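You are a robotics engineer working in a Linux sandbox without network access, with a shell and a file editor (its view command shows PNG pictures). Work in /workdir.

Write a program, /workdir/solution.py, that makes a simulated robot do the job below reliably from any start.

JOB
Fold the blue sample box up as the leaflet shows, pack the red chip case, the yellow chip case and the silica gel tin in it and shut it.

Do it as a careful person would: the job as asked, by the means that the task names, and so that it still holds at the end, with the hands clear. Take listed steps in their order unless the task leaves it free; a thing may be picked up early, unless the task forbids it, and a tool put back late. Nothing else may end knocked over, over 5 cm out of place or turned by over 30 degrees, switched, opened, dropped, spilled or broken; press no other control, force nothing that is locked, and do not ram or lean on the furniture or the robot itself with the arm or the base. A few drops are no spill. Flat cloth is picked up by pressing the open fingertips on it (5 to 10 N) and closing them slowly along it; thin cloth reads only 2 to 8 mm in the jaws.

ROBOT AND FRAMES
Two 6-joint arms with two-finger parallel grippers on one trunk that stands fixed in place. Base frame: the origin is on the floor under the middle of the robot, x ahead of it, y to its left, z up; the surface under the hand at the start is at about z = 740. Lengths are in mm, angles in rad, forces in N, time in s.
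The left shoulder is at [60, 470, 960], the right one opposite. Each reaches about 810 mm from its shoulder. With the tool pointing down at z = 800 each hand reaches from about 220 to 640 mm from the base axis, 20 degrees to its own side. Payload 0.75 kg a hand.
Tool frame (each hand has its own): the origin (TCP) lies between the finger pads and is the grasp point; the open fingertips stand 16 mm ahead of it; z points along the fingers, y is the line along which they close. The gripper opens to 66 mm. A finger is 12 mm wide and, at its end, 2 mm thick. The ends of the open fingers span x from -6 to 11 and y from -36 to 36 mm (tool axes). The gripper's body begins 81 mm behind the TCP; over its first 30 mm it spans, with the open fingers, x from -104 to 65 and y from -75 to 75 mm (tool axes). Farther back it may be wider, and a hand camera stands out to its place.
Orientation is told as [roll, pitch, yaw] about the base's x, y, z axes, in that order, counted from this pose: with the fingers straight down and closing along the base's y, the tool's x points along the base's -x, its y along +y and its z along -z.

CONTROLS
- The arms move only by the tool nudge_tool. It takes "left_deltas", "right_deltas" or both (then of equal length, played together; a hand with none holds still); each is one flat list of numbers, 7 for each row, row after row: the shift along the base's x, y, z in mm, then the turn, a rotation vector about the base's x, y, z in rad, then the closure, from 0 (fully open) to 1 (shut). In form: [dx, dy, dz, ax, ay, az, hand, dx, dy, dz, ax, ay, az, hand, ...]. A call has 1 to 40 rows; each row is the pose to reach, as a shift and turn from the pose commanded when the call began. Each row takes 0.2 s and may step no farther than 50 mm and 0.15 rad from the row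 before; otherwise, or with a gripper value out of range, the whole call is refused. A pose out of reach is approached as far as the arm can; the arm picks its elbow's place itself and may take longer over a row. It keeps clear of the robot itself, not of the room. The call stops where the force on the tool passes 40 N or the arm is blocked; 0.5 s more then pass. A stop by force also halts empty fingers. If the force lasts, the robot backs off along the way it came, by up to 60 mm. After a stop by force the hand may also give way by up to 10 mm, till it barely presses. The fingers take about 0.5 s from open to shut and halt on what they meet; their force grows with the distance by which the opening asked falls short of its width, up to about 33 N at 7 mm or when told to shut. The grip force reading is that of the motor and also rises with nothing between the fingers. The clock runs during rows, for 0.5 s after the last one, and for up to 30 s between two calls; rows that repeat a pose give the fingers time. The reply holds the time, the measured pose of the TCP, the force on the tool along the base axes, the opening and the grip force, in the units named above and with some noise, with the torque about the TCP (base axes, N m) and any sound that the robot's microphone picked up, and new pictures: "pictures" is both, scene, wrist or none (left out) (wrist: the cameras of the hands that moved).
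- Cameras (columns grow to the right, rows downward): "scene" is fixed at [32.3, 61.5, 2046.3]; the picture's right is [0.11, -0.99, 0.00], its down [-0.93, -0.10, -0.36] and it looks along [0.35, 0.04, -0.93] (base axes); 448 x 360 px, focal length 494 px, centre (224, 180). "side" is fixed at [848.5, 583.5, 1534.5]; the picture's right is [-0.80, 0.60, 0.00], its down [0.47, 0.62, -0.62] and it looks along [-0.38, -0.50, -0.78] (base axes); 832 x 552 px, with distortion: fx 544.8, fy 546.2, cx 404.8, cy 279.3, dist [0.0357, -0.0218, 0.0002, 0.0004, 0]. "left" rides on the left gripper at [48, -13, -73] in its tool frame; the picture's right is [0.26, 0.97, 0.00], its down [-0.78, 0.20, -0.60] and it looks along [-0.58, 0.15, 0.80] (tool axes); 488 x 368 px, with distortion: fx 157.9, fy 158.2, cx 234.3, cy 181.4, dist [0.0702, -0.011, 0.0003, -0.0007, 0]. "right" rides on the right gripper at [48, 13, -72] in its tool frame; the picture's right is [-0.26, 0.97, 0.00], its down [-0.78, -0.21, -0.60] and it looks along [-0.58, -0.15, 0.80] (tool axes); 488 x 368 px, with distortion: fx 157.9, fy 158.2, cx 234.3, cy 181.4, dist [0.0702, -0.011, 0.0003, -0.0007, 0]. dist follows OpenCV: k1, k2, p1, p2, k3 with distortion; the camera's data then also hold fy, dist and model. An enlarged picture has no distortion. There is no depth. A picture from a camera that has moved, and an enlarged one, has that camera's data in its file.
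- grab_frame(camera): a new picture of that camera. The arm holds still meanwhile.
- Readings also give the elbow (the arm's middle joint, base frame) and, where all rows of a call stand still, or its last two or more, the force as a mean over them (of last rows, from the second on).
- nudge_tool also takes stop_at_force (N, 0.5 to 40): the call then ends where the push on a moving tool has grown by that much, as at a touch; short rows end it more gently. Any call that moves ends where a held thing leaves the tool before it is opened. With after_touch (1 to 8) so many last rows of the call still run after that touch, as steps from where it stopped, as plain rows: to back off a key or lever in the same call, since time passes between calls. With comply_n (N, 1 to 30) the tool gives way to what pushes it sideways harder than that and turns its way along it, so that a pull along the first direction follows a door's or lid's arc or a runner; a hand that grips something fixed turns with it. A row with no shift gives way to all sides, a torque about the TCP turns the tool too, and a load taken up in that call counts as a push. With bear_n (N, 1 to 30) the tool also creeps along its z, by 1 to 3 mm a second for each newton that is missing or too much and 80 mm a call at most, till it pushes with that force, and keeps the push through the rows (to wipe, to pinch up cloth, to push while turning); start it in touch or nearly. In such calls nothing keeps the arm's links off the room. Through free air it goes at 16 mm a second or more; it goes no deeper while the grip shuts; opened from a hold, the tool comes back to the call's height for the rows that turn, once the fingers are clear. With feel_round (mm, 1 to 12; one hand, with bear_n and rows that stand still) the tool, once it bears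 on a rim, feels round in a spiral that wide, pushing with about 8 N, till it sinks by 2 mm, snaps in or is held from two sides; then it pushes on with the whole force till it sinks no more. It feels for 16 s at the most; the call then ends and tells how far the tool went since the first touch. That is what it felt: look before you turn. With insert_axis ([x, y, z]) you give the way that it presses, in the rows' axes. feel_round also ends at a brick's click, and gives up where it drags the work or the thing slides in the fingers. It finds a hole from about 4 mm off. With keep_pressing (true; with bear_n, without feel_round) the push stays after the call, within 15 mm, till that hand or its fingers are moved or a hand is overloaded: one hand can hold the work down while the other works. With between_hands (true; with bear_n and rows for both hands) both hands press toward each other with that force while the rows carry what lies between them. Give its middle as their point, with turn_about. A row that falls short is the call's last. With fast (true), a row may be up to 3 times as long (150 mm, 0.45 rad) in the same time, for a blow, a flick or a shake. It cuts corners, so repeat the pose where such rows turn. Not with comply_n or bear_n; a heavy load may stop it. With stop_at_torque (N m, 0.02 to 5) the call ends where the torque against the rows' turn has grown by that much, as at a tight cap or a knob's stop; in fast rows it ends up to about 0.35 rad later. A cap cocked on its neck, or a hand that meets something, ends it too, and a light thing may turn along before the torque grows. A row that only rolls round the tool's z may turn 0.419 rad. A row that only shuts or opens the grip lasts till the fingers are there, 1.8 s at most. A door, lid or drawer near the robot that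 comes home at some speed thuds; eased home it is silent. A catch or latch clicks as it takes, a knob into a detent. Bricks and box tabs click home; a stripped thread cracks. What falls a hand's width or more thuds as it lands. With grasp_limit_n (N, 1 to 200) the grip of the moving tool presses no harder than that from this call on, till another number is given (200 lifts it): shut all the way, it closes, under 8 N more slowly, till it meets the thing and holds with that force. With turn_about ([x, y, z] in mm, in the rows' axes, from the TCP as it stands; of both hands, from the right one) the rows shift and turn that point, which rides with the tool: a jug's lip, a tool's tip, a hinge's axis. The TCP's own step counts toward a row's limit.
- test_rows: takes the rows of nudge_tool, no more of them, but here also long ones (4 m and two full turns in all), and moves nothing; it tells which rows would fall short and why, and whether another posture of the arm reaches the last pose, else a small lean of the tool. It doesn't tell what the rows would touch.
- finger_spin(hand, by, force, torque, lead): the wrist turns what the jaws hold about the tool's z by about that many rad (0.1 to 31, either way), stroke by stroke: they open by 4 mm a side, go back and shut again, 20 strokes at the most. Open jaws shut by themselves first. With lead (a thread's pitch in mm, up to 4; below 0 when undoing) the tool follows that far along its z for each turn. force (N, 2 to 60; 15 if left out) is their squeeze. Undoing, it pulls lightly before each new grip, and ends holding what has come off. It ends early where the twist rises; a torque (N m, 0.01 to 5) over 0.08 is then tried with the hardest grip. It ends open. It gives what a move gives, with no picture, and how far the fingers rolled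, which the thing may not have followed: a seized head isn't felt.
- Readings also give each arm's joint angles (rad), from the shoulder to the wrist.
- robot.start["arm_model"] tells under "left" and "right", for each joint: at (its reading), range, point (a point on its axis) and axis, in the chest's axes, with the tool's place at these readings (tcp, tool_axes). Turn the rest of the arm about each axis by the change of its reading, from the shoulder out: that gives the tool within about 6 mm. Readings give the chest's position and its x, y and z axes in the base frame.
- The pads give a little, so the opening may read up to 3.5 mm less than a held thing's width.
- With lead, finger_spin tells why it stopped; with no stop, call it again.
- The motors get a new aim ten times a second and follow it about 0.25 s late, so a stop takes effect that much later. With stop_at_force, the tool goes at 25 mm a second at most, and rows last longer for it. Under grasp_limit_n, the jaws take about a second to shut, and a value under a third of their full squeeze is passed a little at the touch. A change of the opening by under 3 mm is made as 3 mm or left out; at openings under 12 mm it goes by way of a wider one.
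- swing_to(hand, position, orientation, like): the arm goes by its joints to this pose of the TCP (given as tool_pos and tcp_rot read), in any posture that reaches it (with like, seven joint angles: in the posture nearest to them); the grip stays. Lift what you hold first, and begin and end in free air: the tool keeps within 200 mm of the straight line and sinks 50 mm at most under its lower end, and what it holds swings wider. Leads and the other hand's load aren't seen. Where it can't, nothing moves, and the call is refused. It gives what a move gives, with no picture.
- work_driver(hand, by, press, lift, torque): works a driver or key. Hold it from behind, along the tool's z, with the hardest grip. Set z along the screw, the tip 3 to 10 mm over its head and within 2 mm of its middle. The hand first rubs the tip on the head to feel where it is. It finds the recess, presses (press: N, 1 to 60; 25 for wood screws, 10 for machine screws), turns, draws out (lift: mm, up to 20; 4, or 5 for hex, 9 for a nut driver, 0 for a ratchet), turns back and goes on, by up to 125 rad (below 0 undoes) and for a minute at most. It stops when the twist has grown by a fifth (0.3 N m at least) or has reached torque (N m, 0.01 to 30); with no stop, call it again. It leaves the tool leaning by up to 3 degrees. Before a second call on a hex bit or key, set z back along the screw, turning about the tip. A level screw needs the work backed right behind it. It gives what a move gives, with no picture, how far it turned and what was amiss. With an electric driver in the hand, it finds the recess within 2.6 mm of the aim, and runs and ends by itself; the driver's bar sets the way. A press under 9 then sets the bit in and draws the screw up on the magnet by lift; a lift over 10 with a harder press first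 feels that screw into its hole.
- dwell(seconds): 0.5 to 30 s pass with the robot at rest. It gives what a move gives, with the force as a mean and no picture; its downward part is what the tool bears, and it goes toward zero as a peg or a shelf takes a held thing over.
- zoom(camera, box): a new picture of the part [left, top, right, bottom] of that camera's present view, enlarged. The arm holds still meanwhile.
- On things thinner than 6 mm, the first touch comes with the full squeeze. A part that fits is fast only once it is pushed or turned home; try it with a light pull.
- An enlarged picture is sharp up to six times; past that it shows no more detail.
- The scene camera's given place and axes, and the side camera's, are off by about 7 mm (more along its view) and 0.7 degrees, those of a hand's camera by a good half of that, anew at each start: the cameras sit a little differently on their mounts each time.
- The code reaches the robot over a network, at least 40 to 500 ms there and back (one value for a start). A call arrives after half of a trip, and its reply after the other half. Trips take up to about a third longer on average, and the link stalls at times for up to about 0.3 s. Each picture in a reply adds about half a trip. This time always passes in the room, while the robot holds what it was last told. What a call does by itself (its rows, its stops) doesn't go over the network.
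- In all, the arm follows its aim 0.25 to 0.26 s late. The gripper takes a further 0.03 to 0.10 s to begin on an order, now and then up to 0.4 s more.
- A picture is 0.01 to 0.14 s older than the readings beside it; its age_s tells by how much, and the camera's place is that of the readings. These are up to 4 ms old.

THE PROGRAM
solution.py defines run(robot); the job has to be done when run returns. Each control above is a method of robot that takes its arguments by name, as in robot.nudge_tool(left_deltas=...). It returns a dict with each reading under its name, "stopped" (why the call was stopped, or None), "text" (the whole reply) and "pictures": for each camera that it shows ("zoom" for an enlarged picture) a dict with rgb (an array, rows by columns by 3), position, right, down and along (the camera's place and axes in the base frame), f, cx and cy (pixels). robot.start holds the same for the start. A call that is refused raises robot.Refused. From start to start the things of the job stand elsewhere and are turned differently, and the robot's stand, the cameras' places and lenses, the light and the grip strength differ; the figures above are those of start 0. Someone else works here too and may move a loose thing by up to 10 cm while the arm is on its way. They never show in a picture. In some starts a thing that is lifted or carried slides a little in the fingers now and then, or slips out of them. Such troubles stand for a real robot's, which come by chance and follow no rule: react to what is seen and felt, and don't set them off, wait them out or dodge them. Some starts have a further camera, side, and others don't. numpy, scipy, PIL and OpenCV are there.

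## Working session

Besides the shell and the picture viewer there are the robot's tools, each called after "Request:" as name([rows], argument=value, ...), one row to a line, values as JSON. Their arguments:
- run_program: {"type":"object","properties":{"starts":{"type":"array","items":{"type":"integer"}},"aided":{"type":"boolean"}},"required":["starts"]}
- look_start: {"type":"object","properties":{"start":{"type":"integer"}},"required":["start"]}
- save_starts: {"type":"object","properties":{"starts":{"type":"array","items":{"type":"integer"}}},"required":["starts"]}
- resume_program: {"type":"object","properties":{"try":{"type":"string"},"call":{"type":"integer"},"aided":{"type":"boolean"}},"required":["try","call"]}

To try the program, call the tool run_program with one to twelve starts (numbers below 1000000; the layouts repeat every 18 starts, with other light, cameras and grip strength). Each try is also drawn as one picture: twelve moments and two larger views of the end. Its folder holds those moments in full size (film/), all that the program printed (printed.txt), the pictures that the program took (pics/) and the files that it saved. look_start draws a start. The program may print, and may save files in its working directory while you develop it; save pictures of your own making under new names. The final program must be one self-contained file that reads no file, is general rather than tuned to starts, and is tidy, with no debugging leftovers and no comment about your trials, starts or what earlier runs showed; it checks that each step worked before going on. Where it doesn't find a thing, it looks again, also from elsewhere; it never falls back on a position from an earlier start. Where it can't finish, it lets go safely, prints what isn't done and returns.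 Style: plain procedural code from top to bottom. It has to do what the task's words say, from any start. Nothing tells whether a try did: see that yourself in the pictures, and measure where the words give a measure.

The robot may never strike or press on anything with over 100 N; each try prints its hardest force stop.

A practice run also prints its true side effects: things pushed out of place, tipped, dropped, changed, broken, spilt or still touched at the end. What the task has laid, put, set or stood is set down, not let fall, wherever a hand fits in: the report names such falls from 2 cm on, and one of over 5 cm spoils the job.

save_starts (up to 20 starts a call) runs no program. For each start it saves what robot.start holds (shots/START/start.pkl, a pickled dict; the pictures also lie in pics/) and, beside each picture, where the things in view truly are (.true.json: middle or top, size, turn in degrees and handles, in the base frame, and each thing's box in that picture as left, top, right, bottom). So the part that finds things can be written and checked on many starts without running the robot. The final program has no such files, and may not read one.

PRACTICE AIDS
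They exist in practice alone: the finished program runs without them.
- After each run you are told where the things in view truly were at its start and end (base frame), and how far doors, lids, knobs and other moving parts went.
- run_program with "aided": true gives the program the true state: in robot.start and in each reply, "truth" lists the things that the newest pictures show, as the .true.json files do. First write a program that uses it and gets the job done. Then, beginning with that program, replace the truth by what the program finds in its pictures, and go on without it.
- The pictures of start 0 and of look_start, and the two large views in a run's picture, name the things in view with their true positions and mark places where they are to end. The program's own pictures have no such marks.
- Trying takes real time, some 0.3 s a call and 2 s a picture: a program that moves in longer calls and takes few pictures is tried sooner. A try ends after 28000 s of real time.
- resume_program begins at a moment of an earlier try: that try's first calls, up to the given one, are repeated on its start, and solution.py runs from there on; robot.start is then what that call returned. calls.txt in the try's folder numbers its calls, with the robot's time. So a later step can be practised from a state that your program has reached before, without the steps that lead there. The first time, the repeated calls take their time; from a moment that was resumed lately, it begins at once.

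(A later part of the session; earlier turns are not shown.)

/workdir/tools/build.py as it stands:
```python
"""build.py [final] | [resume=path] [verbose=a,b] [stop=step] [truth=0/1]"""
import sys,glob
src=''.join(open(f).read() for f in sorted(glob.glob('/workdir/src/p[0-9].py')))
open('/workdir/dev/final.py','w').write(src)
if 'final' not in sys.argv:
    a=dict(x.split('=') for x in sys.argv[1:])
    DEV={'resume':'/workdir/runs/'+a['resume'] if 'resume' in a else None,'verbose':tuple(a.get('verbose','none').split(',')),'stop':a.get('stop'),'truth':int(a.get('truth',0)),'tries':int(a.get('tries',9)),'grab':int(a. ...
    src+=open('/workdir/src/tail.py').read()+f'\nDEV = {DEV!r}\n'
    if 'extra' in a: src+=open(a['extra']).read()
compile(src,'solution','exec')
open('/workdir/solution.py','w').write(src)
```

```bash
cd /workdir && cat src/p5.py
```

```text
# ---------------------------------------------------------------- holding and carrying the box

SIDES_STATION = (386, 6, -40)
FRONT_STATION = (412, 8, -4)
LID_STATION = (295, 0, -90)
SHUT_STATION = (400, -20, -15)
BACK_CREASE = (0, 86.6, CARD / 2)


def above(p, R, gap, height=160):
    """A way point over p, reached through free air."""
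    return to([p[0], p[1], max(p[2], TABLE + height)], R, gap, step=40, free=True)


def rise(hand, height=110):
    """Takes the push off the fingertips and lifts them."""
    p = tip_now(hand)[0]
    return [to(p, step=4), to([p[0], p[1], max(p[2], TABLE + height)], step=20)]


def hold(p, R, gap, force=20):
    """Both fingertips come down on the card and hold it to the table."""
    return [above(p, R, gap), to(p + 40 * UP, step=25), to(p + 9 * UP, step=12), to(p, push=-force * UP, step=4)]


def pad_pose(crease, out, along, reach, lean, flip):
    """A panel between the pads: the hand comes over its free edge, leaning along the crease, to reach mm from it."""
    c, n = cos_sin(lean)
    return crease + reach * out, tool(n * along - c * out, flip * along)


def side_pose(s, fold, v, depth, lean, flip, z=CARD / 2):
    """Side s, folded so, lies depth mm deep between the pads."""
    c, n = cos_sin(fold)
    return pad_pose(B(s * 81.5, v, z), D(s * c, 0, n), D(0, 1, 0), 51.2 - depth, lean, flip)


def take_card(poses):
    """Each hand goes on to its pose and shuts on the card there."""
    move({h: [to(*pose, step=9), to(*pose, gap=0)] for h, pose in poses.items()}, rest=3, grasp_limit_n=200)
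    require(all(0.8 < S["gap"][h] < 8 for h in poses), "the card is not between the pads")


def take_side(hand, s, *grip):
    """Takes a standing side from above; gives the hand's pose on it for a depth of the grip."""
    v, lean, flip = grip
    fold = folds("side")[int(s > 0)]
    p, R = side_pose(s, fold, v, -35, lean, flip)
    move({hand: [above(p, R, 40, 125), to(p, step=25)]})
    take_card({hand: side_pose(s, fold, v, 28, lean, flip)})
    return lambda depth=28: side_pose(s, 90, v, depth, lean, flip)


def leave(pose, gap=36):
    """Opens the pads and draws them off the card."""
    return [to(*pose(), step=5), to(*pose(), gap=gap), to(*pose(-40), step=14)]


def carry(goal):
    """Slides the box to the goal, held by whichever side and hand leave the most room."""
    way, near = way_to(goal, 5), rim_points(S["box"])

    def room(hand, s, v, lean, flip):
        lay()
        margins = [ease(hand, *side_pose(s, 90, v, 28, lean, flip), near)]
        for place, depth in [(way[0], -40), *((place, 28) for place in way[1:]), (way[-1], -40)]:
            lay(place)
            margins.append(ease(hand, *side_pose(s, 90, v, depth, lean, flip)))
        return min(margins) - 0.2 * abs(v - 10) - 0.2 * abs(lean)
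    options = product(HANDS, (-1, 1), (-20, 10, 40), (-45, -25, 0, 25, 45), (-1, 1))
    hand, s, *grip = max(options, key=lambda option: room(*option))
    lay()
    pose, route = take_side(hand, s, *grip), []
    for place in way:
        lay(place, 4)
        route.append(to(*pose(), step=15))
    move({hand: route})
    S["box"][:3] = goal
    lay()
    move({hand: leave(pose)})


def bring(place):
    """Sees to it that the box stands at this station."""
    goal = station(*place)
    for _ in range(3):
        if np.linalg.norm(goal[:2] - S["box"][:2]) < 14 and abs(wrap(goal[2] - S["box"][2])) < rad(5):
            return lay()
        carry(goal)
        look()
    raise Trouble("the box does not follow the hand")


# ---------------------------------------------------------------- the sides

def slot_pose(heading, tilt, ahead=-1.3, z=0.3):
    """The fingertips' lower corners stand on either side of the strip between the slots, so far ahead of their middle."""
    c, n = cos_sin(tilt)
    return B(0, SLOTS[0, 0, 1] + np.sign(heading) * (ahead + 5.5 * c), z + 5.5 * n), A(heading, tilt, 0)


def slot_lean(hand, heading):
    """The steepest lean at the slots that the arm takes with ease."""
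    return max(((heading, tilt) for tilt in (30, 25, 20)), key=lambda lean: min(ease(hand, *slot_pose(*lean)), 6))


def pinch(hand, lean, holder, spots):
    """While the holder keeps the blank still at one of these spots, the fingertips slide into the slots and shut."""
    holds = [(B(*spot, 4), A(swerve - lean[0], tilt, roll))
             for spot, swerve, tilt, roll in product(spots, (0, -25, 25, -50, 50), (35, 20, 50), (180, 0))]
    move({holder: hold(*max(holds, key=lambda pose: min(ease(holder, *pose), 20)), 30)})
    backward, across = D(0, -np.sign(lean[0]), 0), D(1, 0, 0)
    for ahead, shift in ((4.5, 0), (7, 0), (4.5, 4), (4.5, -4), (2.5, 0)):
        p, R = slot_pose(*lean, ahead, 2.3)
        move({hand: hold(p + shift * across, R, OPEN, 10)})
        p = slot_pose(*lean, -4.3, 1.3)[0] + shift * across
        # Working the fingers frees them from the card's friction, so that a light pull draws them along.
        for pull in (5, 8, 11, 14):
            move({hand: [to(p, gap=gap, push=pull * backward - 10 * UP, step=1) for gap in (OPEN, 59, OPEN)]}, rest=2)
            if short_of(hand, backward) < -0.5:
                break
        seat = tip_now(hand)[0] - backward + short_of(hand, across) * across
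        closing = ((OPEN, 6), (40, 6), (40, 6), (40, 3))
        move({hand: [to(seat, gap=gap, push=-force * UP, step=1) for gap, force in closing]}, rest=3, grasp_limit_n=14)
        if 50 < S["gap"][hand] < 62:
            return move({holder: rise(holder) + withdraw(holder)[1:]})
        move({hand: rise(hand)})
    raise Trouble("the fingertips missed the slots")


def fetch_blank():
    """The hand nearer the lid takes a blank that the other cannot pinch to the middle of the table."""
    lid_hand, front_hand = roles()
    lean = slot_lean(lid_hand, -90)
    pinch(lid_hand, lean, front_hand, ((0, -170), (105, -115), (-105, -115)))
    route = [to(*slot_pose(*lean), step=4)]
    for place in way_to(station(*FRONT_STATION), 4):
        lay(place, 8)
        route.append(to(*slot_pose(*lean), step=9))
    move({lid_hand: route})
    S["box"][:3] = station(*FRONT_STATION)
    lay()
    p = slot_pose(*lean, z=1.5)[0]
    move({lid_hand: [to(p, step=4), to(p, gap=62), to(p + 50 * UP, step=10)]})
    survey()


def lift_blank():
    """Picks the flat blank up by the strip between its slots, and carries it to the station for the sides."""
    lid_hand, front_hand = roles()
    if ease(front_hand, *slot_pose(*slot_lean(front_hand, 90))) < 4:
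        fetch_blank()
    lean = slot_lean(front_hand, 90)
    pinch(front_hand, lean, lid_hand, ((0, 110), (0, 250)))
    move({front_hand: [to(*slot_pose(*lean), step=4), to(*slot_pose(*lean, z=23), step=8)]})
    S["box"][:3] = station(*SIDES_STATION)
    lay()
    move({front_hand: [to(B(0, -75, 30), A(90, 27, 0), step=9)]})
    require(S["gap"][front_hand] > 48, "the blank slipped out of the fingers")


def crease_sides():
    """Each hand takes a side of the lifted blank; they lay its floor on the table and fold the sides up."""
    lid_hand, front_hand = roles()
    lift_blank()

    def near(fold, z, depth=25):
        return side_pose(-1, fold, 0, depth, -40, -1, z)

    def far(fold, z, depth=25):
        return side_pose(1, fold, 0, depth, 30, -1, z)
    # The free hand takes the side next to it.
    lay(None, 80, 14, 10, (0, -75, 0))
    move({front_hand: [to(B(0, -75, 0), A(90, 38, 0), step=8)],
          lid_hand: [to(*near(5, 30, -45), 40, free=True), to(*near(5, 1, -15), step=15)]})
    take_card({lid_hand: near(5, 1)})
    # The other hand changes over from the slots to the far side.
    move({front_hand: [to(B(0, -75, 0), gap=60), to(B(0, -90, 50), step=15), to(B(80, -150, 100), step=30)]})
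    lay(None, 85)
    move({lid_hand: [to(*near(5, 1), step=8)],
          front_hand: [to(*far(25, 0, -70), OPEN, free=True), to(*far(25, -50, -25), step=15)]})
    take_card({front_hand: far(25, -50)})
    # Down, up past square, and back to where the sides rest.
    lay()
    hands = ((lid_hand, near), (front_hand, far))
    stages = ((30, 45), (40, 35), (50, 25), (60, 12), (70, 4), (82, 3), (95, 3))
    move({h: [to(*pose(fold, z)) for fold, z in stages] for h, pose in hands})
    expect(side=50)
    move({h: [to(*pose(fold, 2)) for fold in (85, 75, 65)] + leave(lambda depth=25: pose(58, 2, depth))
          for h, pose in hands})


def bearing(crease, s, fold, r, force=0, **options):
    """The shut fingertips bear on a side or a wing that is folded so far, r from this point of its crease."""
    c, n = cos_sin(fold)
    return to(B(s * (crease[0] + r * c + 3 * n), crease[1], CARD / 2 + r * n - 3 * c),
              push=force * D(-s * n, 0, c), **options)


def press_sides():
    """One hand holds the floor down while the other pushes a side in far enough to spring back upright."""
    bring(SIDES_STATION)
    for pusher, holder, s, now in zip(roles(), roles()[::-1], (-1, 1), folds("side")):
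        at = partial(bearing, (81.5, 0), s)
        if now < 85:
            move({holder: hold(B(-26 * s, 0, 4), A(10 - 90 * s, 28, 180), 36, 25),
                  pusher: [above(B(s * 150, 0, 0), A(54 + 90 * s, 44, 90 * s), 0),
                           to(B(s * 150, 0, 70), step=25), to(B(s * 140, 0, 22), step=15)]})
            move({pusher: [at(fold, 42, np.interp(fold, (50, 90, 130, 140), (0, 3, 4, 7)), step=8)
                           for fold in range(40, 141, 10)]}, rest=2)
            expect(s, side=88, front_ear=-18, back_ear=-18)
            for fold, force in ((145, 14), (147, 26 if now > 70 else 16)):
                move({pusher: [at(fold, 42, force, step=0.6)]}, rest=2)
            easing = ((140, 4), (125, 2), (110, 1), (95, 0), (80, 0), (70, 0))
            move({pusher: [at(fold, 42, force, step=12) for fold, force in easing] + [to(B(s * 130, 0, 130), step=25)]})
            move({holder: rise(holder, 130), pusher: withdraw(pusher)})


# ---------------------------------------------------------------- the ears and the front wall

def ear_pose(s, e, fold, away=0):
    """The flank of the shut fingers bears on the ear of side s at end e, folded so."""
    R = tool(D(0.2 * s + 0.1, -0.35 * e, -1), D(0, -e, 0))
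    c, n = cos_sin(fold)
    out, normal, z = D(-s * n, e * c, 0), D(s * c, e * n, 0), 26
    tips = block((-5.5, 5.5), (-2, 2), (0,)) @ R.T
    edges = block((-27.5, 27.5), (-23, 23), (-61,)) @ R.T - tips
    tops = tips + edges * ((47 - z - tips[:, 2]) / edges[:, 2])[:, None]
    return (B(81.5 * s, 83.2 * e, z) + (42 - tops.mean(0) @ out) * out
            + (CARD / 2 + away - (np.vstack([tips, tops]) @ normal).min()) * normal), R


def fold_ears(name, e, pusher, holder):
    """Sweeps the ears at one end in, far past square, while the other hand keeps their side upright."""
    bring(FRONT_STATION)
    for s, now in zip((-1, 1), folds(name)):
        if now < 78:
            pose, first = take_side(holder, s, -30 * e, 35 * e, -e), 40 if now > 59 else min(now - 19, -32)
            p, R = ear_pose(s, e, first, 8)
            move({holder: [to(*pose(), push=D(2 * s, 0, -6))],
                  pusher: [above(p, R, 0, 120), to(p + 40 * UP, step=25), to(p, step=15)]})
            move({pusher: [to(*ear_pose(s, e, fold), step=8) for fold in np.linspace(first + 10, 164, 16)]}, rest=2)
            expect(s, **{name: 88})
            move({pusher: [to(*ear_pose(s, e, fold, 3), step=15) for fold in np.linspace(164, 65, 6)]
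                  + [to(ear_pose(s, e, 65, 3)[0] + D(0, 40 * e, 90), step=20)]})
            move({holder: leave(pose)})


def fold_front_ears():
    fold_ears("front_ear", -1, *roles()[::-1])


def fold_back_ears():
    fold_ears("back_ear", 1, *roles())


def front_point(fold, r):
    """v and z of the point r from the crease of a front wall that is raised so far."""
    c, n = cos_sin(fold)
    return -86.6 - r * c, CARD / 2 + r * n


def one_tip(finger, v, z, tilt, gap, **options):
    """The leading (1) or the trailing (-1) fingertip of the hand at the front wall goes here."""
    c, n = cos_sin(tilt)
    return to(B(34, v, z) - finger * gap / 2 * D(0, c, n), A(94, tilt, 90), gap, **options)


def hold_floor():
    return hold(B(-24, 24, 4), A(-80, 28, 180), 36)


def crease_front():
    """One hand lifts the front end on to a finger of the other, which then raises the wall."""
    bring(FRONT_STATION)
    lid_hand, front_hand = roles()
    pose = take_side(lid_hand, -1, -20, -25, 1)
    ready, under = one_tip(-1, -240, 10, 55, OPEN, step=20), one_tip(-1, -170, 9, 55, OPEN, step=10)
    lay(None, 0, 5, 0, (0, 342, 0))
    move({lid_hand: [to(*pose(), step=6)], front_hand: [above(ready["p"], ready["R"], OPEN, 130), ready]})
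    move({front_hand: [under]})
    lay(None, 8)
    move({lid_hand: leave(pose)})
    lay()
    move({lid_hand: rise(lid_hand, 130)[1:] + hold_floor()})
    path = ((12, 88), (25, 88), (40, 84), (55, 78), (70, 74))
    move({front_hand: [one_tip(-1, *front_point(fold, r), 55, OPEN, step=7) for fold, r in path]})
    expect(front=34)
    move({front_hand: [one_tip(-1, *front_point(fold, r), 55, OPEN, step=14) for fold, r in path[3:0:-1]]
          + [one_tip(-1, -230, 25, 55, OPEN)]})
    move({lid_hand: rise(lid_hand)})


def crease_top(hand):
    """Raises the front wall, and bends what stands above the ears over them."""
    start, path = one_tip(1, -205, 25, 42, 0, step=20), ((15, 98, 42), (28, 91, 42), (42, 83, 40), (55, 76, 35))
    move({hand: [above(start["p"], start["R"], 0, 130), start]})
    move({hand: [one_tip(1, *front_point(fold, r), tilt, 0, step=8) for fold, r, tilt in path]
          + [one_tip(1, -112, 72, 25, 0, step=6), one_tip(1, -100, 70, 12, 0, step=6), one_tip(1, -100, 70, 5, 36)]})
    # A wall that leans in swings the ears under the inner wall, where they prop it; further strokes let it lean out.
    for stroke in (((-90, 70, 5, 0), (-83, 69.5, 10, 20), (-75, 66, 15, 50), (-70.5, 60, 17, 75), (-69, 53, 18, 95)),
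                   ((-72, 59, 8, 105), (-72, 53, 20, 103)), ((-75, 59, 8, 110), (-74, 53, 23, 106))):
        move({hand: [one_tip(1, v, z, 5, 36, push=force * D(0, *cos_sin(-slope)), step=3) for v, z, force, slope in stroke]})
        if short_of(hand, -UP) < 1:
            break
    move({hand: [one_tip(1, v, z, 5, 56, push=D(0, -pull, -4), step=6)
                 for v, z, pull in ((-55, 51, 0), (-47, 45, 0), (-50, 37, 2.5))]})
    require(short_of(hand, -UP) < 12, "the inner wall has caught on the ears")


def raise_rolled_wall(hand):
    """One finger raises a front wall that has sprung open again, and the other comes down on its inner wall."""
    start = one_tip(-1, -165, 16, 55, OPEN, step=20)
    move({hand: [above(start["p"], start["R"], OPEN, 130), start]})
    move({hand: [one_tip(-1, *front_point(fold, 38), 55, OPEN, step=7) for fold in (28, 45, 60, 75, 86)]
          + [one_tip(-1, -89.5, 36, tilt, gap, step=7) for tilt, gap in ((40, OPEN), (25, 60), (12, 52))]})


def curl(slope, r):
    """The leading fingertip bears on the inner wall, which stands slope degrees off the front wall, r from its crease."""
    c, n = cos_sin(slope)
    v = -80 + r * n + 1.4 * c
    return one_tip(1, v, 51.5 - r * c + 1.4 * n, 0, v + 92, push=-3 * D(0, c, n), step=5)


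def roll_front():
    """Rolls the wall's top and the inner wall over the ears, squeezes them together and slides the tabs home."""
    bring(FRONT_STATION)
    lid_hand, front_hand = roles()
    astride = partial(B, 34, -83)
    move({lid_hand: hold_floor()})
    (crease_top if folds("top")[0] + folds("inner")[0] < 60 else raise_rolled_wall)(front_hand)
    expect(front=90, top=80, inner=100)
    move({front_hand: [curl(slope, r) for slope, r in ((60, 39), (46, 43), (34, 45.5), (22, 46.5))]})
    for squeeze in (8, 14, 8):
        if S["clicks"] < 2:
            move({front_hand: [to(astride(8), gap=0, step=3)]}, rest=18, grasp_limit_n=200)
            require(S["gap"][front_hand] < 12, "the inner wall does not go in")
            move({front_hand: [to(astride(10), gap=16), to(astride(20), step=5)]})
            move({front_hand: [to(astride(20), gap=0)]}, rest=5, grasp_limit_n=squeeze)
            move({front_hand: [to(astride(18), push=-10 * UP, step=2),
                               to(astride(12), push=-(10 + 0.8 * squeeze) * UP, step=1)]}, rest=2)
    move({front_hand: [to(astride(16), gap=36), to(astride(110), step=15)]})
    move({lid_hand: rise(lid_hand)})


# ---------------------------------------------------------------- the back wall and the lid

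def crease_back():
    """Stands the tray up over its back wall, which stays on the table, and sets it down again."""
    expect(front=90, top=80, inner=100, side=90, front_ear=90)
    bring(FRONT_STATION)
    lid_hand, front_hand = roles()
    pose = take_side(lid_hand, -1, 42, 25, 1)

    def pitched(pitch, z=0, **options):
        lay(None, z, pitch, 0, BACK_CREASE)
        return to(*pose(), **options)

    def under(pitch):
        lay(None, 0, pitch, 0, BACK_CREASE)
        return B(-10, -65, -3 - 23 * np.tan(rad(max(62 - pitch, 0))))
    # One hand tips the tray until the fingers of the other fit under its floor.
    ready = [above(B(-10, -150, 0), A(95, 45, 90), 0, 130), to(B(-10, -135, 40), step=25), to(B(-10, -110, 10), step=15)]
    move({lid_hand: [pitched(21, 5, step=5)], front_hand: ready})
    move({front_hand: [to(under(21) + 4 * UP, step=10)]})
    expect(back=24)
    pitches = (30, 40, 50, 60, 70, 80, 92)
    move({lid_hand: [pitched(p, push=-7 * UP, step=20) for p in pitches],
          front_hand: [to(under(p), step=30) for p in pitches]})
    pitches = (80, 65, 50)
    move({lid_hand: [pitched(p, step=15) for p in pitches],
          front_hand: [to(under(p) + D(0, -1.5, -1) * (80 - p), step=40) for p in pitches]})
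    lay()
    move({front_hand: [to(B(60, -170, 130), step=40)]})
    move({lid_hand: [pitched(p, 1, step=15) for p in (35, 15, 0)] + leave(pose)})


def lid_slope(share):
    """How steeply a point of the lid, this share of the way from its crease, stands over the back crease."""
    return folds("back")[0] + share * folds("lid")[0]


def crease_flap():
    """Takes the flap between the pads and folds it far over the lid, which goes down on the table."""
    bring(FRONT_STATION)
    lid_hand, slope = roles()[0], lid_slope(0.76)

    def flap(back, fold, depth=24):
        lay(None, 0, -back, 0, BACK_CREASE)
        return pad_pose(B(-10, 300.4, CARD / 2), D(0, *cos_sin(fold)), D(1, 0, 0), 41.6 - depth, 15, -1)
    now = folds("flap")[0] + 0.24 * folds("lid")[0]
    p, R = flap(slope, now, -35)
    move({lid_hand: [above(p, R, OPEN, 230), to(p, step=25)]})
    take_card({lid_hand: flap(slope, now)})
    expect(flap=72)
    stages = ((slope, 25), (27, 50), (24, 75), (18, 105), (11, 122), (4, 137))
    move({lid_hand: [to(*flap(back, fold), step=20) for back, fold in stages if fold > now]})
    move({lid_hand: [to(*flap(back, fold), step=20) for back, fold in ((14, 112), (22, 92), (slope, 76))]
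          + leave(lambda depth=24: flap(slope, 74, depth))})


def crease_wings():
    """Each hand takes a wing and folds it up."""
    bring(LID_STATION)
    hands, slope = list(zip(roles(), (-1, 1), folds("wing"))), lid_slope(0.64)
    lay(None, 0, -slope, 0, BACK_CREASE)

    def wing(s, fold, depth=22):
        c, n = cos_sin(fold)
        return pad_pose(B(s * 77, 230, CARD / 2), D(s * c, 0, n), D(0, 1, 0), 43.1 - depth, 22 - slope, -1)
    move({h: [above(*wing(s, now + 18, -45), 50), to(*wing(s, now + 18, -25), step=20)] for h, s, now in hands})
    take_card({h: wing(s, now + 18) for h, s, now in hands})
    expect(wing=52)
    # The wings go past square in turn, for there is no room over the lid for both hands.
    pairs = ((30, 30), (45, 45), (60, 52), (80, 50), (102, 48), (80, 52), (62, 62), (52, 80), (48, 102))
    move({h: [to(*wing(s, pair[s > 0]), step=20) for pair in pairs] for h, s, _ in hands})
    move({h: [to(*wing(s, 58), step=20)] + leave(lambda depth=22: wing(s, 58, depth)) for h, s, _ in hands})


def press_wings():
    """One hand holds the lid flat while the other presses a wing down on it, so that it springs back square."""
    bring(LID_STATION)
    slope = lid_slope(0.5)
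    pressing = ((35, 0), (50, 1), (70, 3), (90, 5), (115, 6), (135, 6), (150, 6), (170, 7))
    easing = ((150, 4), (125, 2), (100, 0), (70, 0))

    def on_lid(share, off=4):
        c, n = cos_sin(slope * share)
        return B(0, 86.6 + 103 * c, off + 103 * n)
    for pusher, holder, s, now in zip(roles(), roles()[::-1], (-1, 1), folds("wing")):
        at = partial(bearing, (77, 218), s)
        if now < 86:
            move({holder: [above(on_lid(1), A(90 - 20 * s, 28, 180), 54), to(on_lid(1, 18), step=15)]
                  + [to(on_lid(share), step=10) for share in (1, 0.6, 0.3, 0)] + [to(on_lid(0), push=-25 * UP)],
                  pusher: [above(B(s * 170, 218, 0), A(90 + 75 * s, 42, 90 * s), 0, 130)]})
            expect(s, wing=93)
            move({pusher: [at(25, 70, step=20), at(25, 42, step=12)]
                  + [at(fold, 31, force, step=8) for fold, force in pressing]}, rest=2)
            move({pusher: [at(fold, 31, force, step=12) for fold, force in easing] + [at(65, 100, step=20)]})
            move({holder: [to(on_lid(share), step=12) for share in (0, 0.4, 0.8)]
                  + [to(on_lid(1, 70), step=20), to(B(-s * 130, 200, 160))]})


def straddle(fold, force=0, stop=0, **options):
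    """One fingertip bears on the lid, shut so far, and the other on the back wall behind it."""
    c, n = cos_sin(fold)
    upper, lower = np.array([86.6 - 42 * n + 1.5 * c, 52.3 + 42 * c + 1.5 * n]), np.array([89.0, 37])
    span = upper - lower
    return to(B(0, *(upper + lower) / 2), A(-82, np.degrees(np.arctan2(span[1], -span[0])), -90), np.linalg.norm(span),
              push=D(0, -force * c - stop, -force * n), **options)


def on_flap(lid, flap, force=0, off=0, **options):
    """The fingertips bear on the flap's face, with the lid shut and the flap folded so far."""
    (c, n), (fc, fn) = cos_sin(lid), cos_sin(lid + flap)
    off += CARD / 2 + 5.5 * abs(np.sin(rad(lid + flap - 135)))
    return to(B(0, 86.6 - 163 * n - 28 * fn + off * fc, 52.3 + 163 * c + 28 * fc + off * fn), A(90, 45, 180),
              push=force * D(0, n, -c), **options)


def shut_lid():
    """One hand raises the back wall and lowers the lid; the other holds the box, tucks the flap in and presses the lid."""
    bring(SHUT_STATION)
    lid_hand, front_hand = roles()
    flap, spring = folds("flap")[0], 3 if folds("lid")[0] < 30 else 1
    # The back wall comes up against the ears, and the lid over the tray.
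    move({front_hand: hold(B(0, -83, 54), A(90, 42, 180), 56),
          lid_hand: [above(B(0, 380, 0), A(-82, 84, -90), 0, 190), to(B(0, 350, 84))]})
    move({lid_hand: [to(B(0, 200, 84), step=15), to(B(0, 150, 88), push=D(0, -2, 0), step=10),
                     to(B(0, 150, 65), A(-82, 77, -90), 57, push=D(0, -2, 0), step=6),
                     straddle(16, 2, 2, step=8), straddle(18, 2, 5, step=4)]})
    move({lid_hand: [straddle(fold, spring, 5, step=4) for fold in (24, 34, 42, 50, 60)] + [straddle(60, spring, 1)]})
    # The flap is bent in until its edge is behind the inner wall.
    move({front_hand: [to(B(0, -83, 56), step=4), to(B(0, -125, 70), step=10), to(B(0, -125, 145), step=15),
                       on_flap(60, flap, off=14, step=10)]})
    expect(back=88, lid=94, flap=86)
    for tuck in (((60, flap, 0), (60, 0.6 * flap + 44, 2), (61, 0.3 * flap + 77, 3), (63, 112, 4)),
                 ((68, 115, 4), (73, 115, 4), (78, 113, 4))):
        move({front_hand: [on_flap(*stage, step=3) for stage in tuck],
              lid_hand: [straddle(lid, spring + 1, force) for lid, _, force in tuck]})
    require(short_of(front_hand, -UP) < 5, "the flap has caught on the front wall")
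    # The lid is pressed home at its front edge.
    move({lid_hand: [straddle(80, 12, 4)]})
    move({front_hand: [to(B(0, -100, 68), step=5), to(B(0, -95, 110), step=15), to(B(0, -55, 100), step=15)],
          lid_hand: [straddle(84, 12, 1)]})
    move({front_hand: [to(B(0, -55, 55), step=6), to(B(0, -55, 53), push=-15 * UP)],
          lid_hand: [straddle(86, 4), straddle(86)]})
    move({lid_hand: [to(B(0, 110, 110), step=12)]})
    move({front_hand: rise(front_hand)})
```

```bash
cd /workdir && python3 tools/build.py final && md5sum solution.py && cp solution.py dev/v3_solution.py && rm -rf dev/v3_src && cp -r src dev/v3_src
```

```text
c49e21e1be87d86db9e8edaa8cb5f60d  solution.py
```

Request:
run_program(starts=[19,20,57,65,44])

```text
start 19: the program ran to its end; ended at 963 s after 229 calls; force stops 0; side effects: none; picture: runs/075_start19/film.png
truly, at the start (base frame, mm): blue sample box middle [479.0, 60.0, 741.0], turned 1.0 degrees; red chip case middle [469.0, -342.0, 749.0], turned -5.0 degrees; blue sample box inside top [479.0, 62.0, 743.0], turned 1.0 degrees; yellow chip case middle [521.0, -248.0, 749.0], turned -117.0 degrees; silica gel tin middle [309.0, 342.0, 748.0], turned 10.0 degrees; blue sample box left back ear middle [370.0, 170.0, 741.0], turned to 0.0 degrees (shut 90.0, open 0.0); blue sample box left side middle [372.0, 59.0, 741.0], turned to -0.0 degrees (shut 90.0, open 0.0); blue sample box back wall middle [477.0, 172.0, 741.0], turned to -0.0 degrees (shut 90.0, open 0.0); blue sample box left lid wing middle [379.0, 281.0, 741.0], turned to 0.0 degrees (shut 90.0, open 0.0); blue sample box inner wall middle [481.0, -109.0, 741.0], turned to -0.0 degrees (shut 90.0, open 0.0); blue sample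 box lid middle [476.0, 279.0, 741.0], turned to 0.0 degrees (shut 90.0, open 0.0); blue sample box left front ear middle [373.0, -54.0, 741.0], turned to -0.0 degrees (shut 90.0, open 0.0); blue sample box wall top middle [481.0, -81.0, 741.0], turned to -0.0 degrees (shut 90.0, open 0.0); blue sample box right back ear middle [584.0, 173.0, 741.0], turned to 0.0 degrees (shut 90.0, open 0.0); blue sample box front wall middle [480.0, -52.0, 741.0], turned to -0.0 degrees (shut 90.0, open 0.0); blue sample box right side middle [586.0, 62.0, 741.0], turned to -0.0 degrees (shut 90.0, open 0.0)
truly, at the end (base frame, mm): blue sample box middle [388.0, -25.0, 741.0], turned -15.0 degrees; red chip case middle [348.0, -32.0, 752.0], turned 167.0 degrees; blue sample box inside top [389.0, -23.0, 743.0], turned -15.0 degrees; yellow chip case middle [409.0, -47.0, 752.0], turned -14.0 degrees; silica gel tin middle [402.0, 23.0, 751.0], turned 142.0 degrees; blue sample box wall top middle [367.0, -106.0, 793.0], turned to 81.0 degrees (shut 90.0, open 0.0); blue sample box front wall middle [366.0, -109.0, 767.0], turned to 89.5 degrees (shut 90.0, open 0.0); blue sample box left front ear middle [317.0, -92.0, 767.0], turned to 89.6 degrees (shut 90.0, open 0.0); blue sample box inner wall middle [368.0, -102.0, 768.0], turned to 98.1 degrees (shut 90.0, open 0.0); blue sample box lid flap middle [369.0, -98.0, 769.0], turned to 86.4 degrees (shut 90.0, open 0.0); blue sample box right front ear middle [418.0, -119.0, 767.0], turned to 89.6 degrees (shut 90.0, open 0.0); blue sample box left back ear middle [358.0, 69.0, 767.0], turned to 89.4 degrees (shut 90.0, open 0.0); blue sample box back wall middle [411.0, 60.0, 767.0], turned to 87.6 degrees (shut 90.0,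 open 0.0); blue sample box lid middle [390.0, -18.0, 791.0], turned to 93.4 degrees (shut 90.0, open 0.0); blue sample box left side middle [310.0, -4.0, 767.0], turned to 89.6 degrees (shut 90.0, open 0.0); blue sample box left lid wing middle [316.0, -2.0, 771.0], turned to 92.1 degrees (shut 90.0, open 0.0)
truly, parts that move: blue sample box left back ear turns from 90 (shut) to 0 (open) degrees: 0 at the start, -41.4 to 154.4 on the way, 89.4 at the end; blue sample box left side turns from 90 (shut) to 0 (open) degrees: -0 at the start, -9.6 to 150.1 on the way, 89.6 at the end; blue sample box back wall turns from 90 (shut) to 0 (open) degrees: -0 at the start, -2.2 to 90.5 on the way, 87.6 at the end; blue sample box left lid wing turns from 90 (shut) to 0 (open) degrees: 0 at the start, 0 to 171.9 on the way, 92.1 at the end; blue sample box inner wall turns from 90 (shut) to 0 (open) degrees: -0 at the start, -0 to 109.4 on the way, 98.1 at the end; blue sample box lid turns from 90 (shut) to 0 (open) degrees: 0 at the start, -1.3 to 93.8 on the way, 93.4 at the end; blue sample box left front ear turns from 90 (shut) to 0 (open) degrees: -0 at the start, -41.5 to 162.5 on the way, 89.6 at the end; blue sample box wall top turns from 90 (shut) to 0 (open) degrees: -0 at the start, -0 to 98.9 on the way, 81 at the end
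The box is folded, packed and shut.

start 20: the program ran to its end; ended at 914 s after 210 calls; force stops 0; side effects: none; picture: runs/075_start20/film.png
truly, at the start (base frame, mm): blue sample box middle [447.0, 43.0, 741.0], turned 2.0 degrees; red chip case middle [586.0, -388.0, 749.0], turned 122.0 degrees; blue sample box inside top [447.0, 45.0, 743.0], turned 2.0 degrees; yellow chip case middle [647.0, -203.0, 749.0], turned 125.0 degrees; silica gel tin middle [593.0, 419.0, 748.0], turned -93.0 degrees; blue sample box inner wall middle [452.0, -126.0, 741.0], turned to -0.0 degrees (shut 90.0, open 0.0); blue sample box left front ear middle [343.0, -72.0, 741.0], turned to -0.0 degrees (shut 90.0, open 0.0); blue sample box wall top middle [451.0, -98.0, 741.0], turned to -0.0 degrees (shut 90.0, open 0.0); blue sample box left back ear middle [337.0, 152.0, 741.0], turned to 0.0 degrees (shut 90.0, open 0.0); blue sample box left side middle [340.0, 40.0, 741.0], turned to -0.0 degrees (shut 90.0, open 0.0); blue sample box front wall middle [450.0, -69.0, 741.0], turned to -0.0 degrees (shut 90.0, open 0.0); blue sample box back wall middle [444.0, 156.0, 741.0], turned to -0.0 degrees (shut 90.0, open 0.0); blue sample box left lid wing middle [343.0, 263.0, 741.0], turned to 0.0 degrees (shut 90.0, open 0.0); blue sample box lid middle [440.0, 263.0, 741.0], turned to 0.0 degrees (shut 90.0, open 0.0); blue sample box right front ear middle [557.0, -66.0, 741.0], turned to -0.0 degrees (shut 90.0, open 0.0); blue sample box right back ear middle [550.0, 158.0, 741.0], turned to 0.0 degrees (shut 90.0, open 0.0)
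truly, at the end (base frame, mm): blue sample box middle [403.0, -19.0, 741.0], turned -14.0 degrees; red chip case middle [442.0, -46.0, 752.0], turned -105.0 degrees; blue sample box inside top [404.0, -18.0, 743.0], turned -14.0 degrees; yellow chip case middle [371.0, -27.0, 752.0], turned -104.0 degrees; silica gel tin middle [411.0, 27.0, 751.0], turned -18.0 degrees; blue sample box wall top middle [383.0, -100.0, 793.0], turned to 79.9 degrees (shut 90.0, open 0.0); blue sample box front wall middle [382.0, -103.0, 767.0], turned to 89.5 degrees (shut 90.0, open 0.0); blue sample box left front ear middle [332.0, -87.0, 767.0], turned to 89.6 degrees (shut 90.0, open 0.0); blue sample box inner wall middle [384.0, -97.0, 769.0], turned to 99.2 degrees (shut 90.0, open 0.0); blue sample box right front ear middle [433.0, -113.0, 767.0], turned to 89.6 degrees (shut 90.0, open 0.0); blue sample box lid flap middle [385.0, -92.0, 765.0], turned to 85.2 degrees (shut 90.0, open 0.0); blue sample box left back ear middle [373.0, 75.0, 767.0], turned to 89.5 degrees (shut 90.0, open 0.0); blue sample box back wall middle [425.0, 66.0, 767.0], turned to 87.7 degrees (shut 90.0, open 0.0); blue sample box lid middle [405.0, -12.0, 789.0], turned to 94.6 degrees (shut 90.0, open 0.0); blue sample box left side middle [324.0, 1.0, 767.0], turned to 89.7 degrees (shut 90.0, open 0.0); blue sample box left lid wing middle [330.0, 4.0, 769.0], turned to 91.4 degrees (shut 90.0, open 0.0)
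truly, parts that move: blue sample box inner wall turns from 90 (shut) to 0 (open) degrees: -0 at the start, -0 to 106.5 on the way, 99.2 at the end; blue sample box left front ear turns from 90 (shut) to 0 (open) degrees: -0 at the start, -20.4 to 158.5 on the way, 89.6 at the end; blue sample box wall top turns from 90 (shut) to 0 (open) degrees: -0 at the start, -0 to 97.1 on the way, 79.9 at the end; blue sample box left back ear turns from 90 (shut) to 0 (open) degrees: 0 at the start, -20.3 to 159.6 on the way, 89.5 at the end; blue sample box left side turns from 90 (shut) to 0 (open) degrees: -0 at the start, -8.8 to 143.7 on the way, 89.7 at the end; blue sample box front wall turns from 90 (shut) to 0 (open) degrees: -0 at the start, -0 to 91.7 on the way, 89.5 at the end; blue sample box back wall turns from 90 (shut) to 0 (open) degrees: -0 at the start, -2.2 to 90.5 on the way, 87.7 at the end; blue sample box left lid wing turns from 90 (shut) to 0 (open) degrees: 0 at the start, 0 to 172 on the way, 91.4 at the end
The box is folded, packed and shut.

start 57: the program ran to its end; ended at 1038 s after 236 calls; force stops 0; side effects: none; picture: runs/075_start57/film.png
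truly, at the start (base frame, mm): blue sample box middle [362.0, 31.0, 741.0], turned -146.0 degrees; red chip case middle [647.0, -314.0, 749.0], turned -55.0 degrees; blue sample box inside top [363.0, 29.0, 743.0], turned -146.0 degrees; yellow chip case middle [472.0, -381.0, 749.0], turned 63.0 degrees; silica gel tin middle [459.0, 306.0, 748.0], turned -4.0 degrees; blue sample box right back ear middle [336.0, -122.0, 741.0], turned to 0.0 degrees (shut 90.0, open 0.0); blue sample box front wall middle [299.0, 124.0, 741.0], turned to -0.0 degrees (shut 90.0, open 0.0); blue sample box right lid wing middle [406.0, -208.0, 741.0], turned to 0.0 degrees (shut 90.0, open 0.0); blue sample box wall top middle [283.0, 148.0, 741.0], turned to -0.0 degrees (shut 90.0, open 0.0); blue sample box left front ear middle [387.0, 184.0, 741.0], turned to -0.0 degrees (shut 90.0, open 0.0); blue sample box right side middle [273.0, -29.0, 741.0], turned to -0.0 degrees (shut 90.0, open 0.0); blue sample box inner wall middle [267.0, 171.0, 741.0], turned to -0.0 degrees (shut 90.0, open 0.0); blue sample box back wall middle [425.0, -62.0, 741.0], turned to -0.0 degrees (shut 90.0, open 0.0); blue sample box left side middle [450.0, 91.0, 741.0], turned to -0.0 degrees (shut 90.0, open 0.0); blue sample box right front ear middle [210.0, 64.0, 741.0], turned to -0.0 degrees (shut 90.0, open 0.0); blue sample box lid middle [485.0, -151.0, 741.0], turned to 0.0 degrees (shut 90.0, open 0.0)
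truly, at the end (base frame, mm): blue sample box middle [393.0, 21.0, 741.0], turned -165.0 degrees; red chip case middle [431.0, 48.0, 752.0], turned -74.0 degrees; blue sample box inside top [393.0, 19.0, 743.0], turned -165.0 degrees; yellow chip case middle [368.0, 31.0, 752.0], turned 104.0 degrees; silica gel tin middle [410.0, -25.0, 751.0], turned -64.0 degrees; blue sample box wall top middle [372.0, 102.0, 793.0], turned to 80.8 degrees (shut 90.0, open 0.0); blue sample box front wall middle [371.0, 105.0, 767.0], turned to 89.5 degrees (shut 90.0, open 0.0); blue sample box right front ear middle [321.0, 88.0, 767.0], turned to 89.6 degrees (shut 90.0, open 0.0); blue sample box inner wall middle [372.0, 98.0, 768.0], turned to 98.2 degrees (shut 90.0, open 0.0); blue sample box left front ear middle [422.0, 115.0, 767.0], turned to 89.6 degrees (shut 90.0, open 0.0); blue sample box lid flap middle [374.0, 94.0, 766.0], turned to 85.4 degrees (shut 90.0, open 0.0); blue sample box right back ear middle [362.0, -73.0, 767.0], turned to 89.5 degrees (shut 90.0, open 0.0); blue sample box back wall middle [415.0, -64.0, 767.0], turned to 87.6 degrees (shut 90.0, open 0.0); blue sample box lid middle [394.0, 14.0, 790.0], turned to 94.4 degrees (shut 90.0, open 0.0); blue sample box right side middle [314.0, 0.0, 767.0], turned to 89.7 degrees (shut 90.0, open 0.0); blue sample box right lid wing middle [320.0, -3.0, 770.0], turned to 92.0 degrees (shut 90.0, open 0.0)
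truly, parts that move: blue sample box right back ear turns from 90 (shut) to 0 (open) degrees: 0 at the start, -29.9 to 156.3 on the way, 89.5 at the end; blue sample box front wall turns from 90 (shut) to 0 (open) degrees: -0 at the start, -0.5 to 90.5 on the way, 89.5 at the end; blue sample box right lid wing turns from 90 (shut) to 0 (open) degrees: 0 at the start, 0 to 172 on the way, 92 at the end; blue sample box wall top turns from 90 (shut) to 0 (open) degrees: -0 at the start, -0 to 97.2 on the way, 80.8 at the end; blue sample box left front ear turns from 90 (shut) to 0 (open) degrees: -0 at the start, -25 to 154.7 on the way, 89.6 at the end; blue sample box right side turns from 90 (shut) to 0 (open) degrees: -0 at the start, -10.7 to 147.4 on the way, 89.7 at the end; blue sample box inner wall turns from 90 (shut) to 0 (open) degrees: -0 at the start, -0 to 106.7 on the way, 98.2 at the end; blue sample box back wall turns from 90 (shut) to 0 (open) degrees: -0 at the start, -2.3 to 90.5 on the way, 87.6 at the end
Trying to crease the sides: stopped in row 9 (left hand): the held thing left the tool; the commanded pose is now the measured one.
The box is folded, packed and shut.

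start 65: the program ran to its end; ended at 916 s after 245 calls; force stops 0; side effects: none; picture: runs/075_start65/film.png
truly, at the start (base frame, mm): blue sample box middle [468.0, 283.0, 741.0], turned 22.0 degrees; red chip case middle [372.0, -82.0, 749.0], turned -97.0 degrees; blue sample box inside top [468.0, 284.0, 743.0], turned 22.0 degrees; yellow chip case middle [503.0, 21.0, 749.0], turned -103.0 degrees; silica gel tin middle [261.0, 147.0, 748.0], turned 49.0 degrees; blue sample box back wall middle [426.0, 387.0, 741.0], turned to -0.0 degrees (shut 90.0, open 0.0); blue sample box right back ear middle [526.0, 426.0, 741.0], turned to 0.0 degrees (shut 90.0, open 0.0); blue sample box lid middle [387.0, 486.0, 741.0], turned to 0.0 degrees (shut 90.0, open 0.0); blue sample box left front ear middle [411.0, 139.0, 741.0], turned to -0.0 degrees (shut 90.0, open 0.0); blue sample box right lid wing middle [475.0, 525.0, 741.0], turned to 0.0 degrees (shut 90.0, open 0.0); blue sample box left back ear middle [327.0, 347.0, 741.0], turned to 0.0 degrees (shut 90.0, open 0.0); blue sample box left lid wing middle [296.0, 453.0, 741.0], turned to 0.0 degrees (shut 90.0, open 0.0); blue sample box right side middle [568.0, 323.0, 741.0], turned to -0.0 degrees (shut 90.0, open 0.0); blue sample box left side middle [369.0, 243.0, 741.0], turned to -0.0 degrees (shut 90.0, open 0.0); blue sample box lid flap middle [349.0, 581.0, 741.0], turned to 0.0 degrees (shut 90.0, open 0.0); blue sample box inner wall middle [531.0, 125.0, 741.0], turned to -0.0 degrees (shut 90.0, open 0.0)
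truly, at the end (base frame, mm): blue sample box middle [371.0, 304.0, 742.0], turned 54.0 degrees; red chip case middle [531.0, -275.0, 749.0], turned -157.0 degrees; blue sample box inside top [369.0, 305.0, 743.0], turned 54.0 degrees; yellow chip case middle [593.0, -203.0, 749.0], turned -154.0 degrees; silica gel tin middle [621.0, -122.0, 748.0], turned -25.0 degrees; blue sample box back wall middle [279.0, 369.0, 742.0], turned to -0.0 degrees (shut 90.0, open 0.0); blue sample box left back ear middle [218.0, 282.0, 742.0], turned to 0.0 degrees (shut 90.0, open 0.0); blue sample box right back ear middle [342.0, 456.0, 742.0], turned to -0.0 degrees (shut 90.0, open 0.0); blue sample box lid middle [192.0, 432.0, 741.0], turned to 0.0 degrees (shut 90.0, open 0.0); blue sample box left side middle [309.0, 217.0, 742.0], turned to 0.0 degrees (shut 90.0, open 0.0); blue sample box left lid wing middle [133.0, 355.0, 742.0], turned to 0.0 degrees (shut 90.0, open 0.0); blue sample box right side middle [433.0, 391.0, 742.0], turned to 0.0 degrees (shut 90.0, open 0.0); blue sample box right lid wing middle [246.0, 512.0, 742.0], turned to 0.0 degrees (shut 90.0, open 0.0); blue sample box lid flap middle [109.0, 491.0, 742.0], turned to 0.0 degrees (shut 90.0, open 0.0); blue sample box front wall middle [462.0, 239.0, 741.0], turned to 0.0 degrees (shut 90.0, open 0.0); blue sample box left front ear middle [400.0, 152.0, 742.0], turned to 0.0 degrees (shut 90.0, open 0.0)
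truly, parts that move: blue sample box back wall turns from 90 (shut) to 0 (open) degrees: -0 at the start, -0.1 to -0 on the way, -0 at the end; blue sample box right back ear turns from 90 (shut) to 0 (open) degrees: 0 at the start, 0 to 0 on the way, -0 at the end; blue sample box lid turns from 90 (shut) to 0 (open) degrees: 0 at the start, 0 to 0 on the way, 0 at the end; blue sample box left front ear turns from 90 (shut) to 0 (open) degrees: -0 at the start, -0 to -0 on the way, 0 at the end; blue sample box right lid wing turns from 90 (shut) to 0 (open) degrees: 0 at the start, 0 to 0 on the way, 0 at the end; blue sample box left back ear turns from 90 (shut) to 0 (open) degrees: 0 at the start, 0 to 0 on the way, 0 at the end; blue sample box left lid wing turns from 90 (shut) to 0 (open) degrees: 0 at the start, 0 to 0 on the way, 0 at the end; blue sample box right side turns from 90 (shut) to 0 (open) degrees: -0 at the start, -0 to -0 on the way, 0 at the end
Trying to lay the red chip case aside: the red chip case is not between the pads.
Trying to crease the sides: the fingertips missed the slots.
Trying to crease the sides: the fingertips missed the slots.
Trying to crease the sides: the fingertips missed the slots.
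Trying to crease the sides: the fingertips missed the slots.
Trying to crease the sides: the fingertips missed the slots.
Trying to crease the sides: the fingertips missed the slots.
Trying to crease the sides: right hand out of reach, approached as far as the arm can.
Trying to crease the sides: right hand out of reach, approached as far as the arm can.
Gave up: eight tries to crease the sides failed. Not done: crease the sides, stand the sides up, fold the front ears, fold the back ears, crease the front wall, roll the front wall over, crease the back wall, fold the flap, crease the wings, stand the wings up, pack the red chip case, pack the yellow chip case, pack the silica gel tin, shut the lid

start 44: the program ran to its end; ended at 1060 s after 263 calls; force stops 0; side effects: none; picture: runs/075_start44/film.png
truly, at the start (base frame, mm): blue sample box middle [388.0, 50.0, 741.0], turned -169.0 degrees; red chip case middle [358.0, -366.0, 749.0], turned -45.0 degrees; blue sample box inside top [388.0, 48.0, 743.0], turned -169.0 degrees; yellow chip case middle [642.0, -388.0, 749.0], turned -27.0 degrees; silica gel tin middle [479.0, 288.0, 748.0], turned 52.0 degrees; blue sample box lid flap middle [448.0, -266.0, 741.0], turned to 0.0 degrees (shut 90.0, open 0.0); blue sample box right lid wing middle [335.0, -187.0, 741.0], turned to 0.0 degrees (shut 90.0, open 0.0); blue sample box right front ear middle [262.0, 140.0, 741.0], turned to -0.0 degrees (shut 90.0, open 0.0); blue sample box right side middle [283.0, 30.0, 741.0], turned to -0.0 degrees (shut 90.0, open 0.0); blue sample box lid middle [429.0, -165.0, 741.0], turned to 0.0 degrees (shut 90.0, open 0.0); blue sample box front wall middle [367.0, 160.0, 741.0],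 turned to -0.0 degrees (shut 90.0, open 0.0); blue sample box wall top middle [362.0, 189.0, 741.0], turned to -0.0 degrees (shut 90.0, open 0.0); blue sample box inner wall middle [356.0, 217.0, 741.0], turned to -0.0 degrees (shut 90.0, open 0.0); blue sample box left lid wing middle [525.0, -151.0, 741.0], turned to 0.0 degrees (shut 90.0, open 0.0); blue sample box right back ear middle [304.0, -80.0, 741.0], turned to 0.0 degrees (shut 90.0, open 0.0); blue sample box back wall middle [409.0, -60.0, 741.0], turned to -0.0 degrees (shut 90.0, open 0.0)
truly, at the end (base frame, mm): blue sample box middle [390.0, 18.0, 741.0], turned -165.0 degrees; red chip case middle [423.0, 42.0, 752.0], turned -74.0 degrees; blue sample box inside top [390.0, 17.0, 743.0], turned -165.0 degrees; yellow chip case middle [354.0, 24.0, 752.0], turned 15.0 degrees; silica gel tin middle [404.0, -26.0, 751.0], turned -24.0 degrees; blue sample box wall top middle [368.0, 99.0, 793.0], turned to 80.3 degrees (shut 90.0, open 0.0); blue sample box front wall middle [367.0, 102.0, 767.0], turned to 89.5 degrees (shut 90.0, open 0.0); blue sample box right front ear middle [317.0, 85.0, 767.0], turned to 89.6 degrees (shut 90.0, open 0.0); blue sample box inner wall middle [369.0, 95.0, 768.0], turned to 98.8 degrees (shut 90.0, open 0.0); blue sample box left front ear middle [419.0, 112.0, 767.0], turned to 89.6 degrees (shut 90.0, open 0.0); blue sample box lid flap middle [370.0, 91.0, 765.0], turned to 85.3 degrees (shut 90.0, open 0.0); blue sample box right back ear middle [360.0, -76.0, 767.0], turned to 89.5 degrees (shut 90.0, open 0.0); blue sample box back wall middle [412.0, -66.0, 767.0], turned to 87.7 degrees (shut 90.0, open 0.0); blue sample box lid middle [392.0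, 11.0, 789.0], turned to 94.5 degrees (shut 90.0, open 0.0); blue sample box right side middle [311.0, -3.0, 767.0], turned to 89.7 degrees (shut 90.0, open 0.0); blue sample box right lid wing middle [317.0, -6.0, 769.0], turned to 92.3 degrees (shut 90.0, open 0.0)
truly, parts that move: blue sample box lid flap turns from 90 (shut) to 0 (open) degrees: 0 at the start, 0 to 137.1 on the way, 85.3 at the end; blue sample box right lid wing turns from 90 (shut) to 0 (open) degrees: 0 at the start, 0 to 172 on the way, 92.3 at the end; blue sample box right front ear turns from 90 (shut) to 0 (open) degrees: -0 at the start, -44.3 to 158.9 on the way, 89.6 at the end; blue sample box right side turns from 90 (shut) to 0 (open) degrees: -0 at the start, -8.3 to 150.7 on the way, 89.7 at the end; blue sample box lid turns from 90 (shut) to 0 (open) degrees: 0 at the start, -1.3 to 94.7 on the way, 94.5 at the end; blue sample box front wall turns from 90 (shut) to 0 (open) degrees: -0 at the start, -0 to 90.5 on the way, 89.5 at the end; blue sample box wall top turns from 90 (shut) to 0 (open) degrees: -0 at the start, -0 to 98.3 on the way, 80.3 at the end; blue sample box inner wall turns from 90 (shut) to 0 (open) degrees: -0 at the start, -0 to 109.9 on the way, 98.8 at the end
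Trying to roll the front wall over: the inner wall does not go in.
Trying to pack the silica gel tin: the silica gel tin is not between the pads.
Trying to pack the silica gel tin: stopped in row 7 (left hand): the held thing left the tool; the commanded pose is now the measured one.
Trying to pack the silica gel tin: stopped in row 7 (left hand): the held thing left the tool; the commanded pose is now the measured one.
The box is folded, packed and shut.
```

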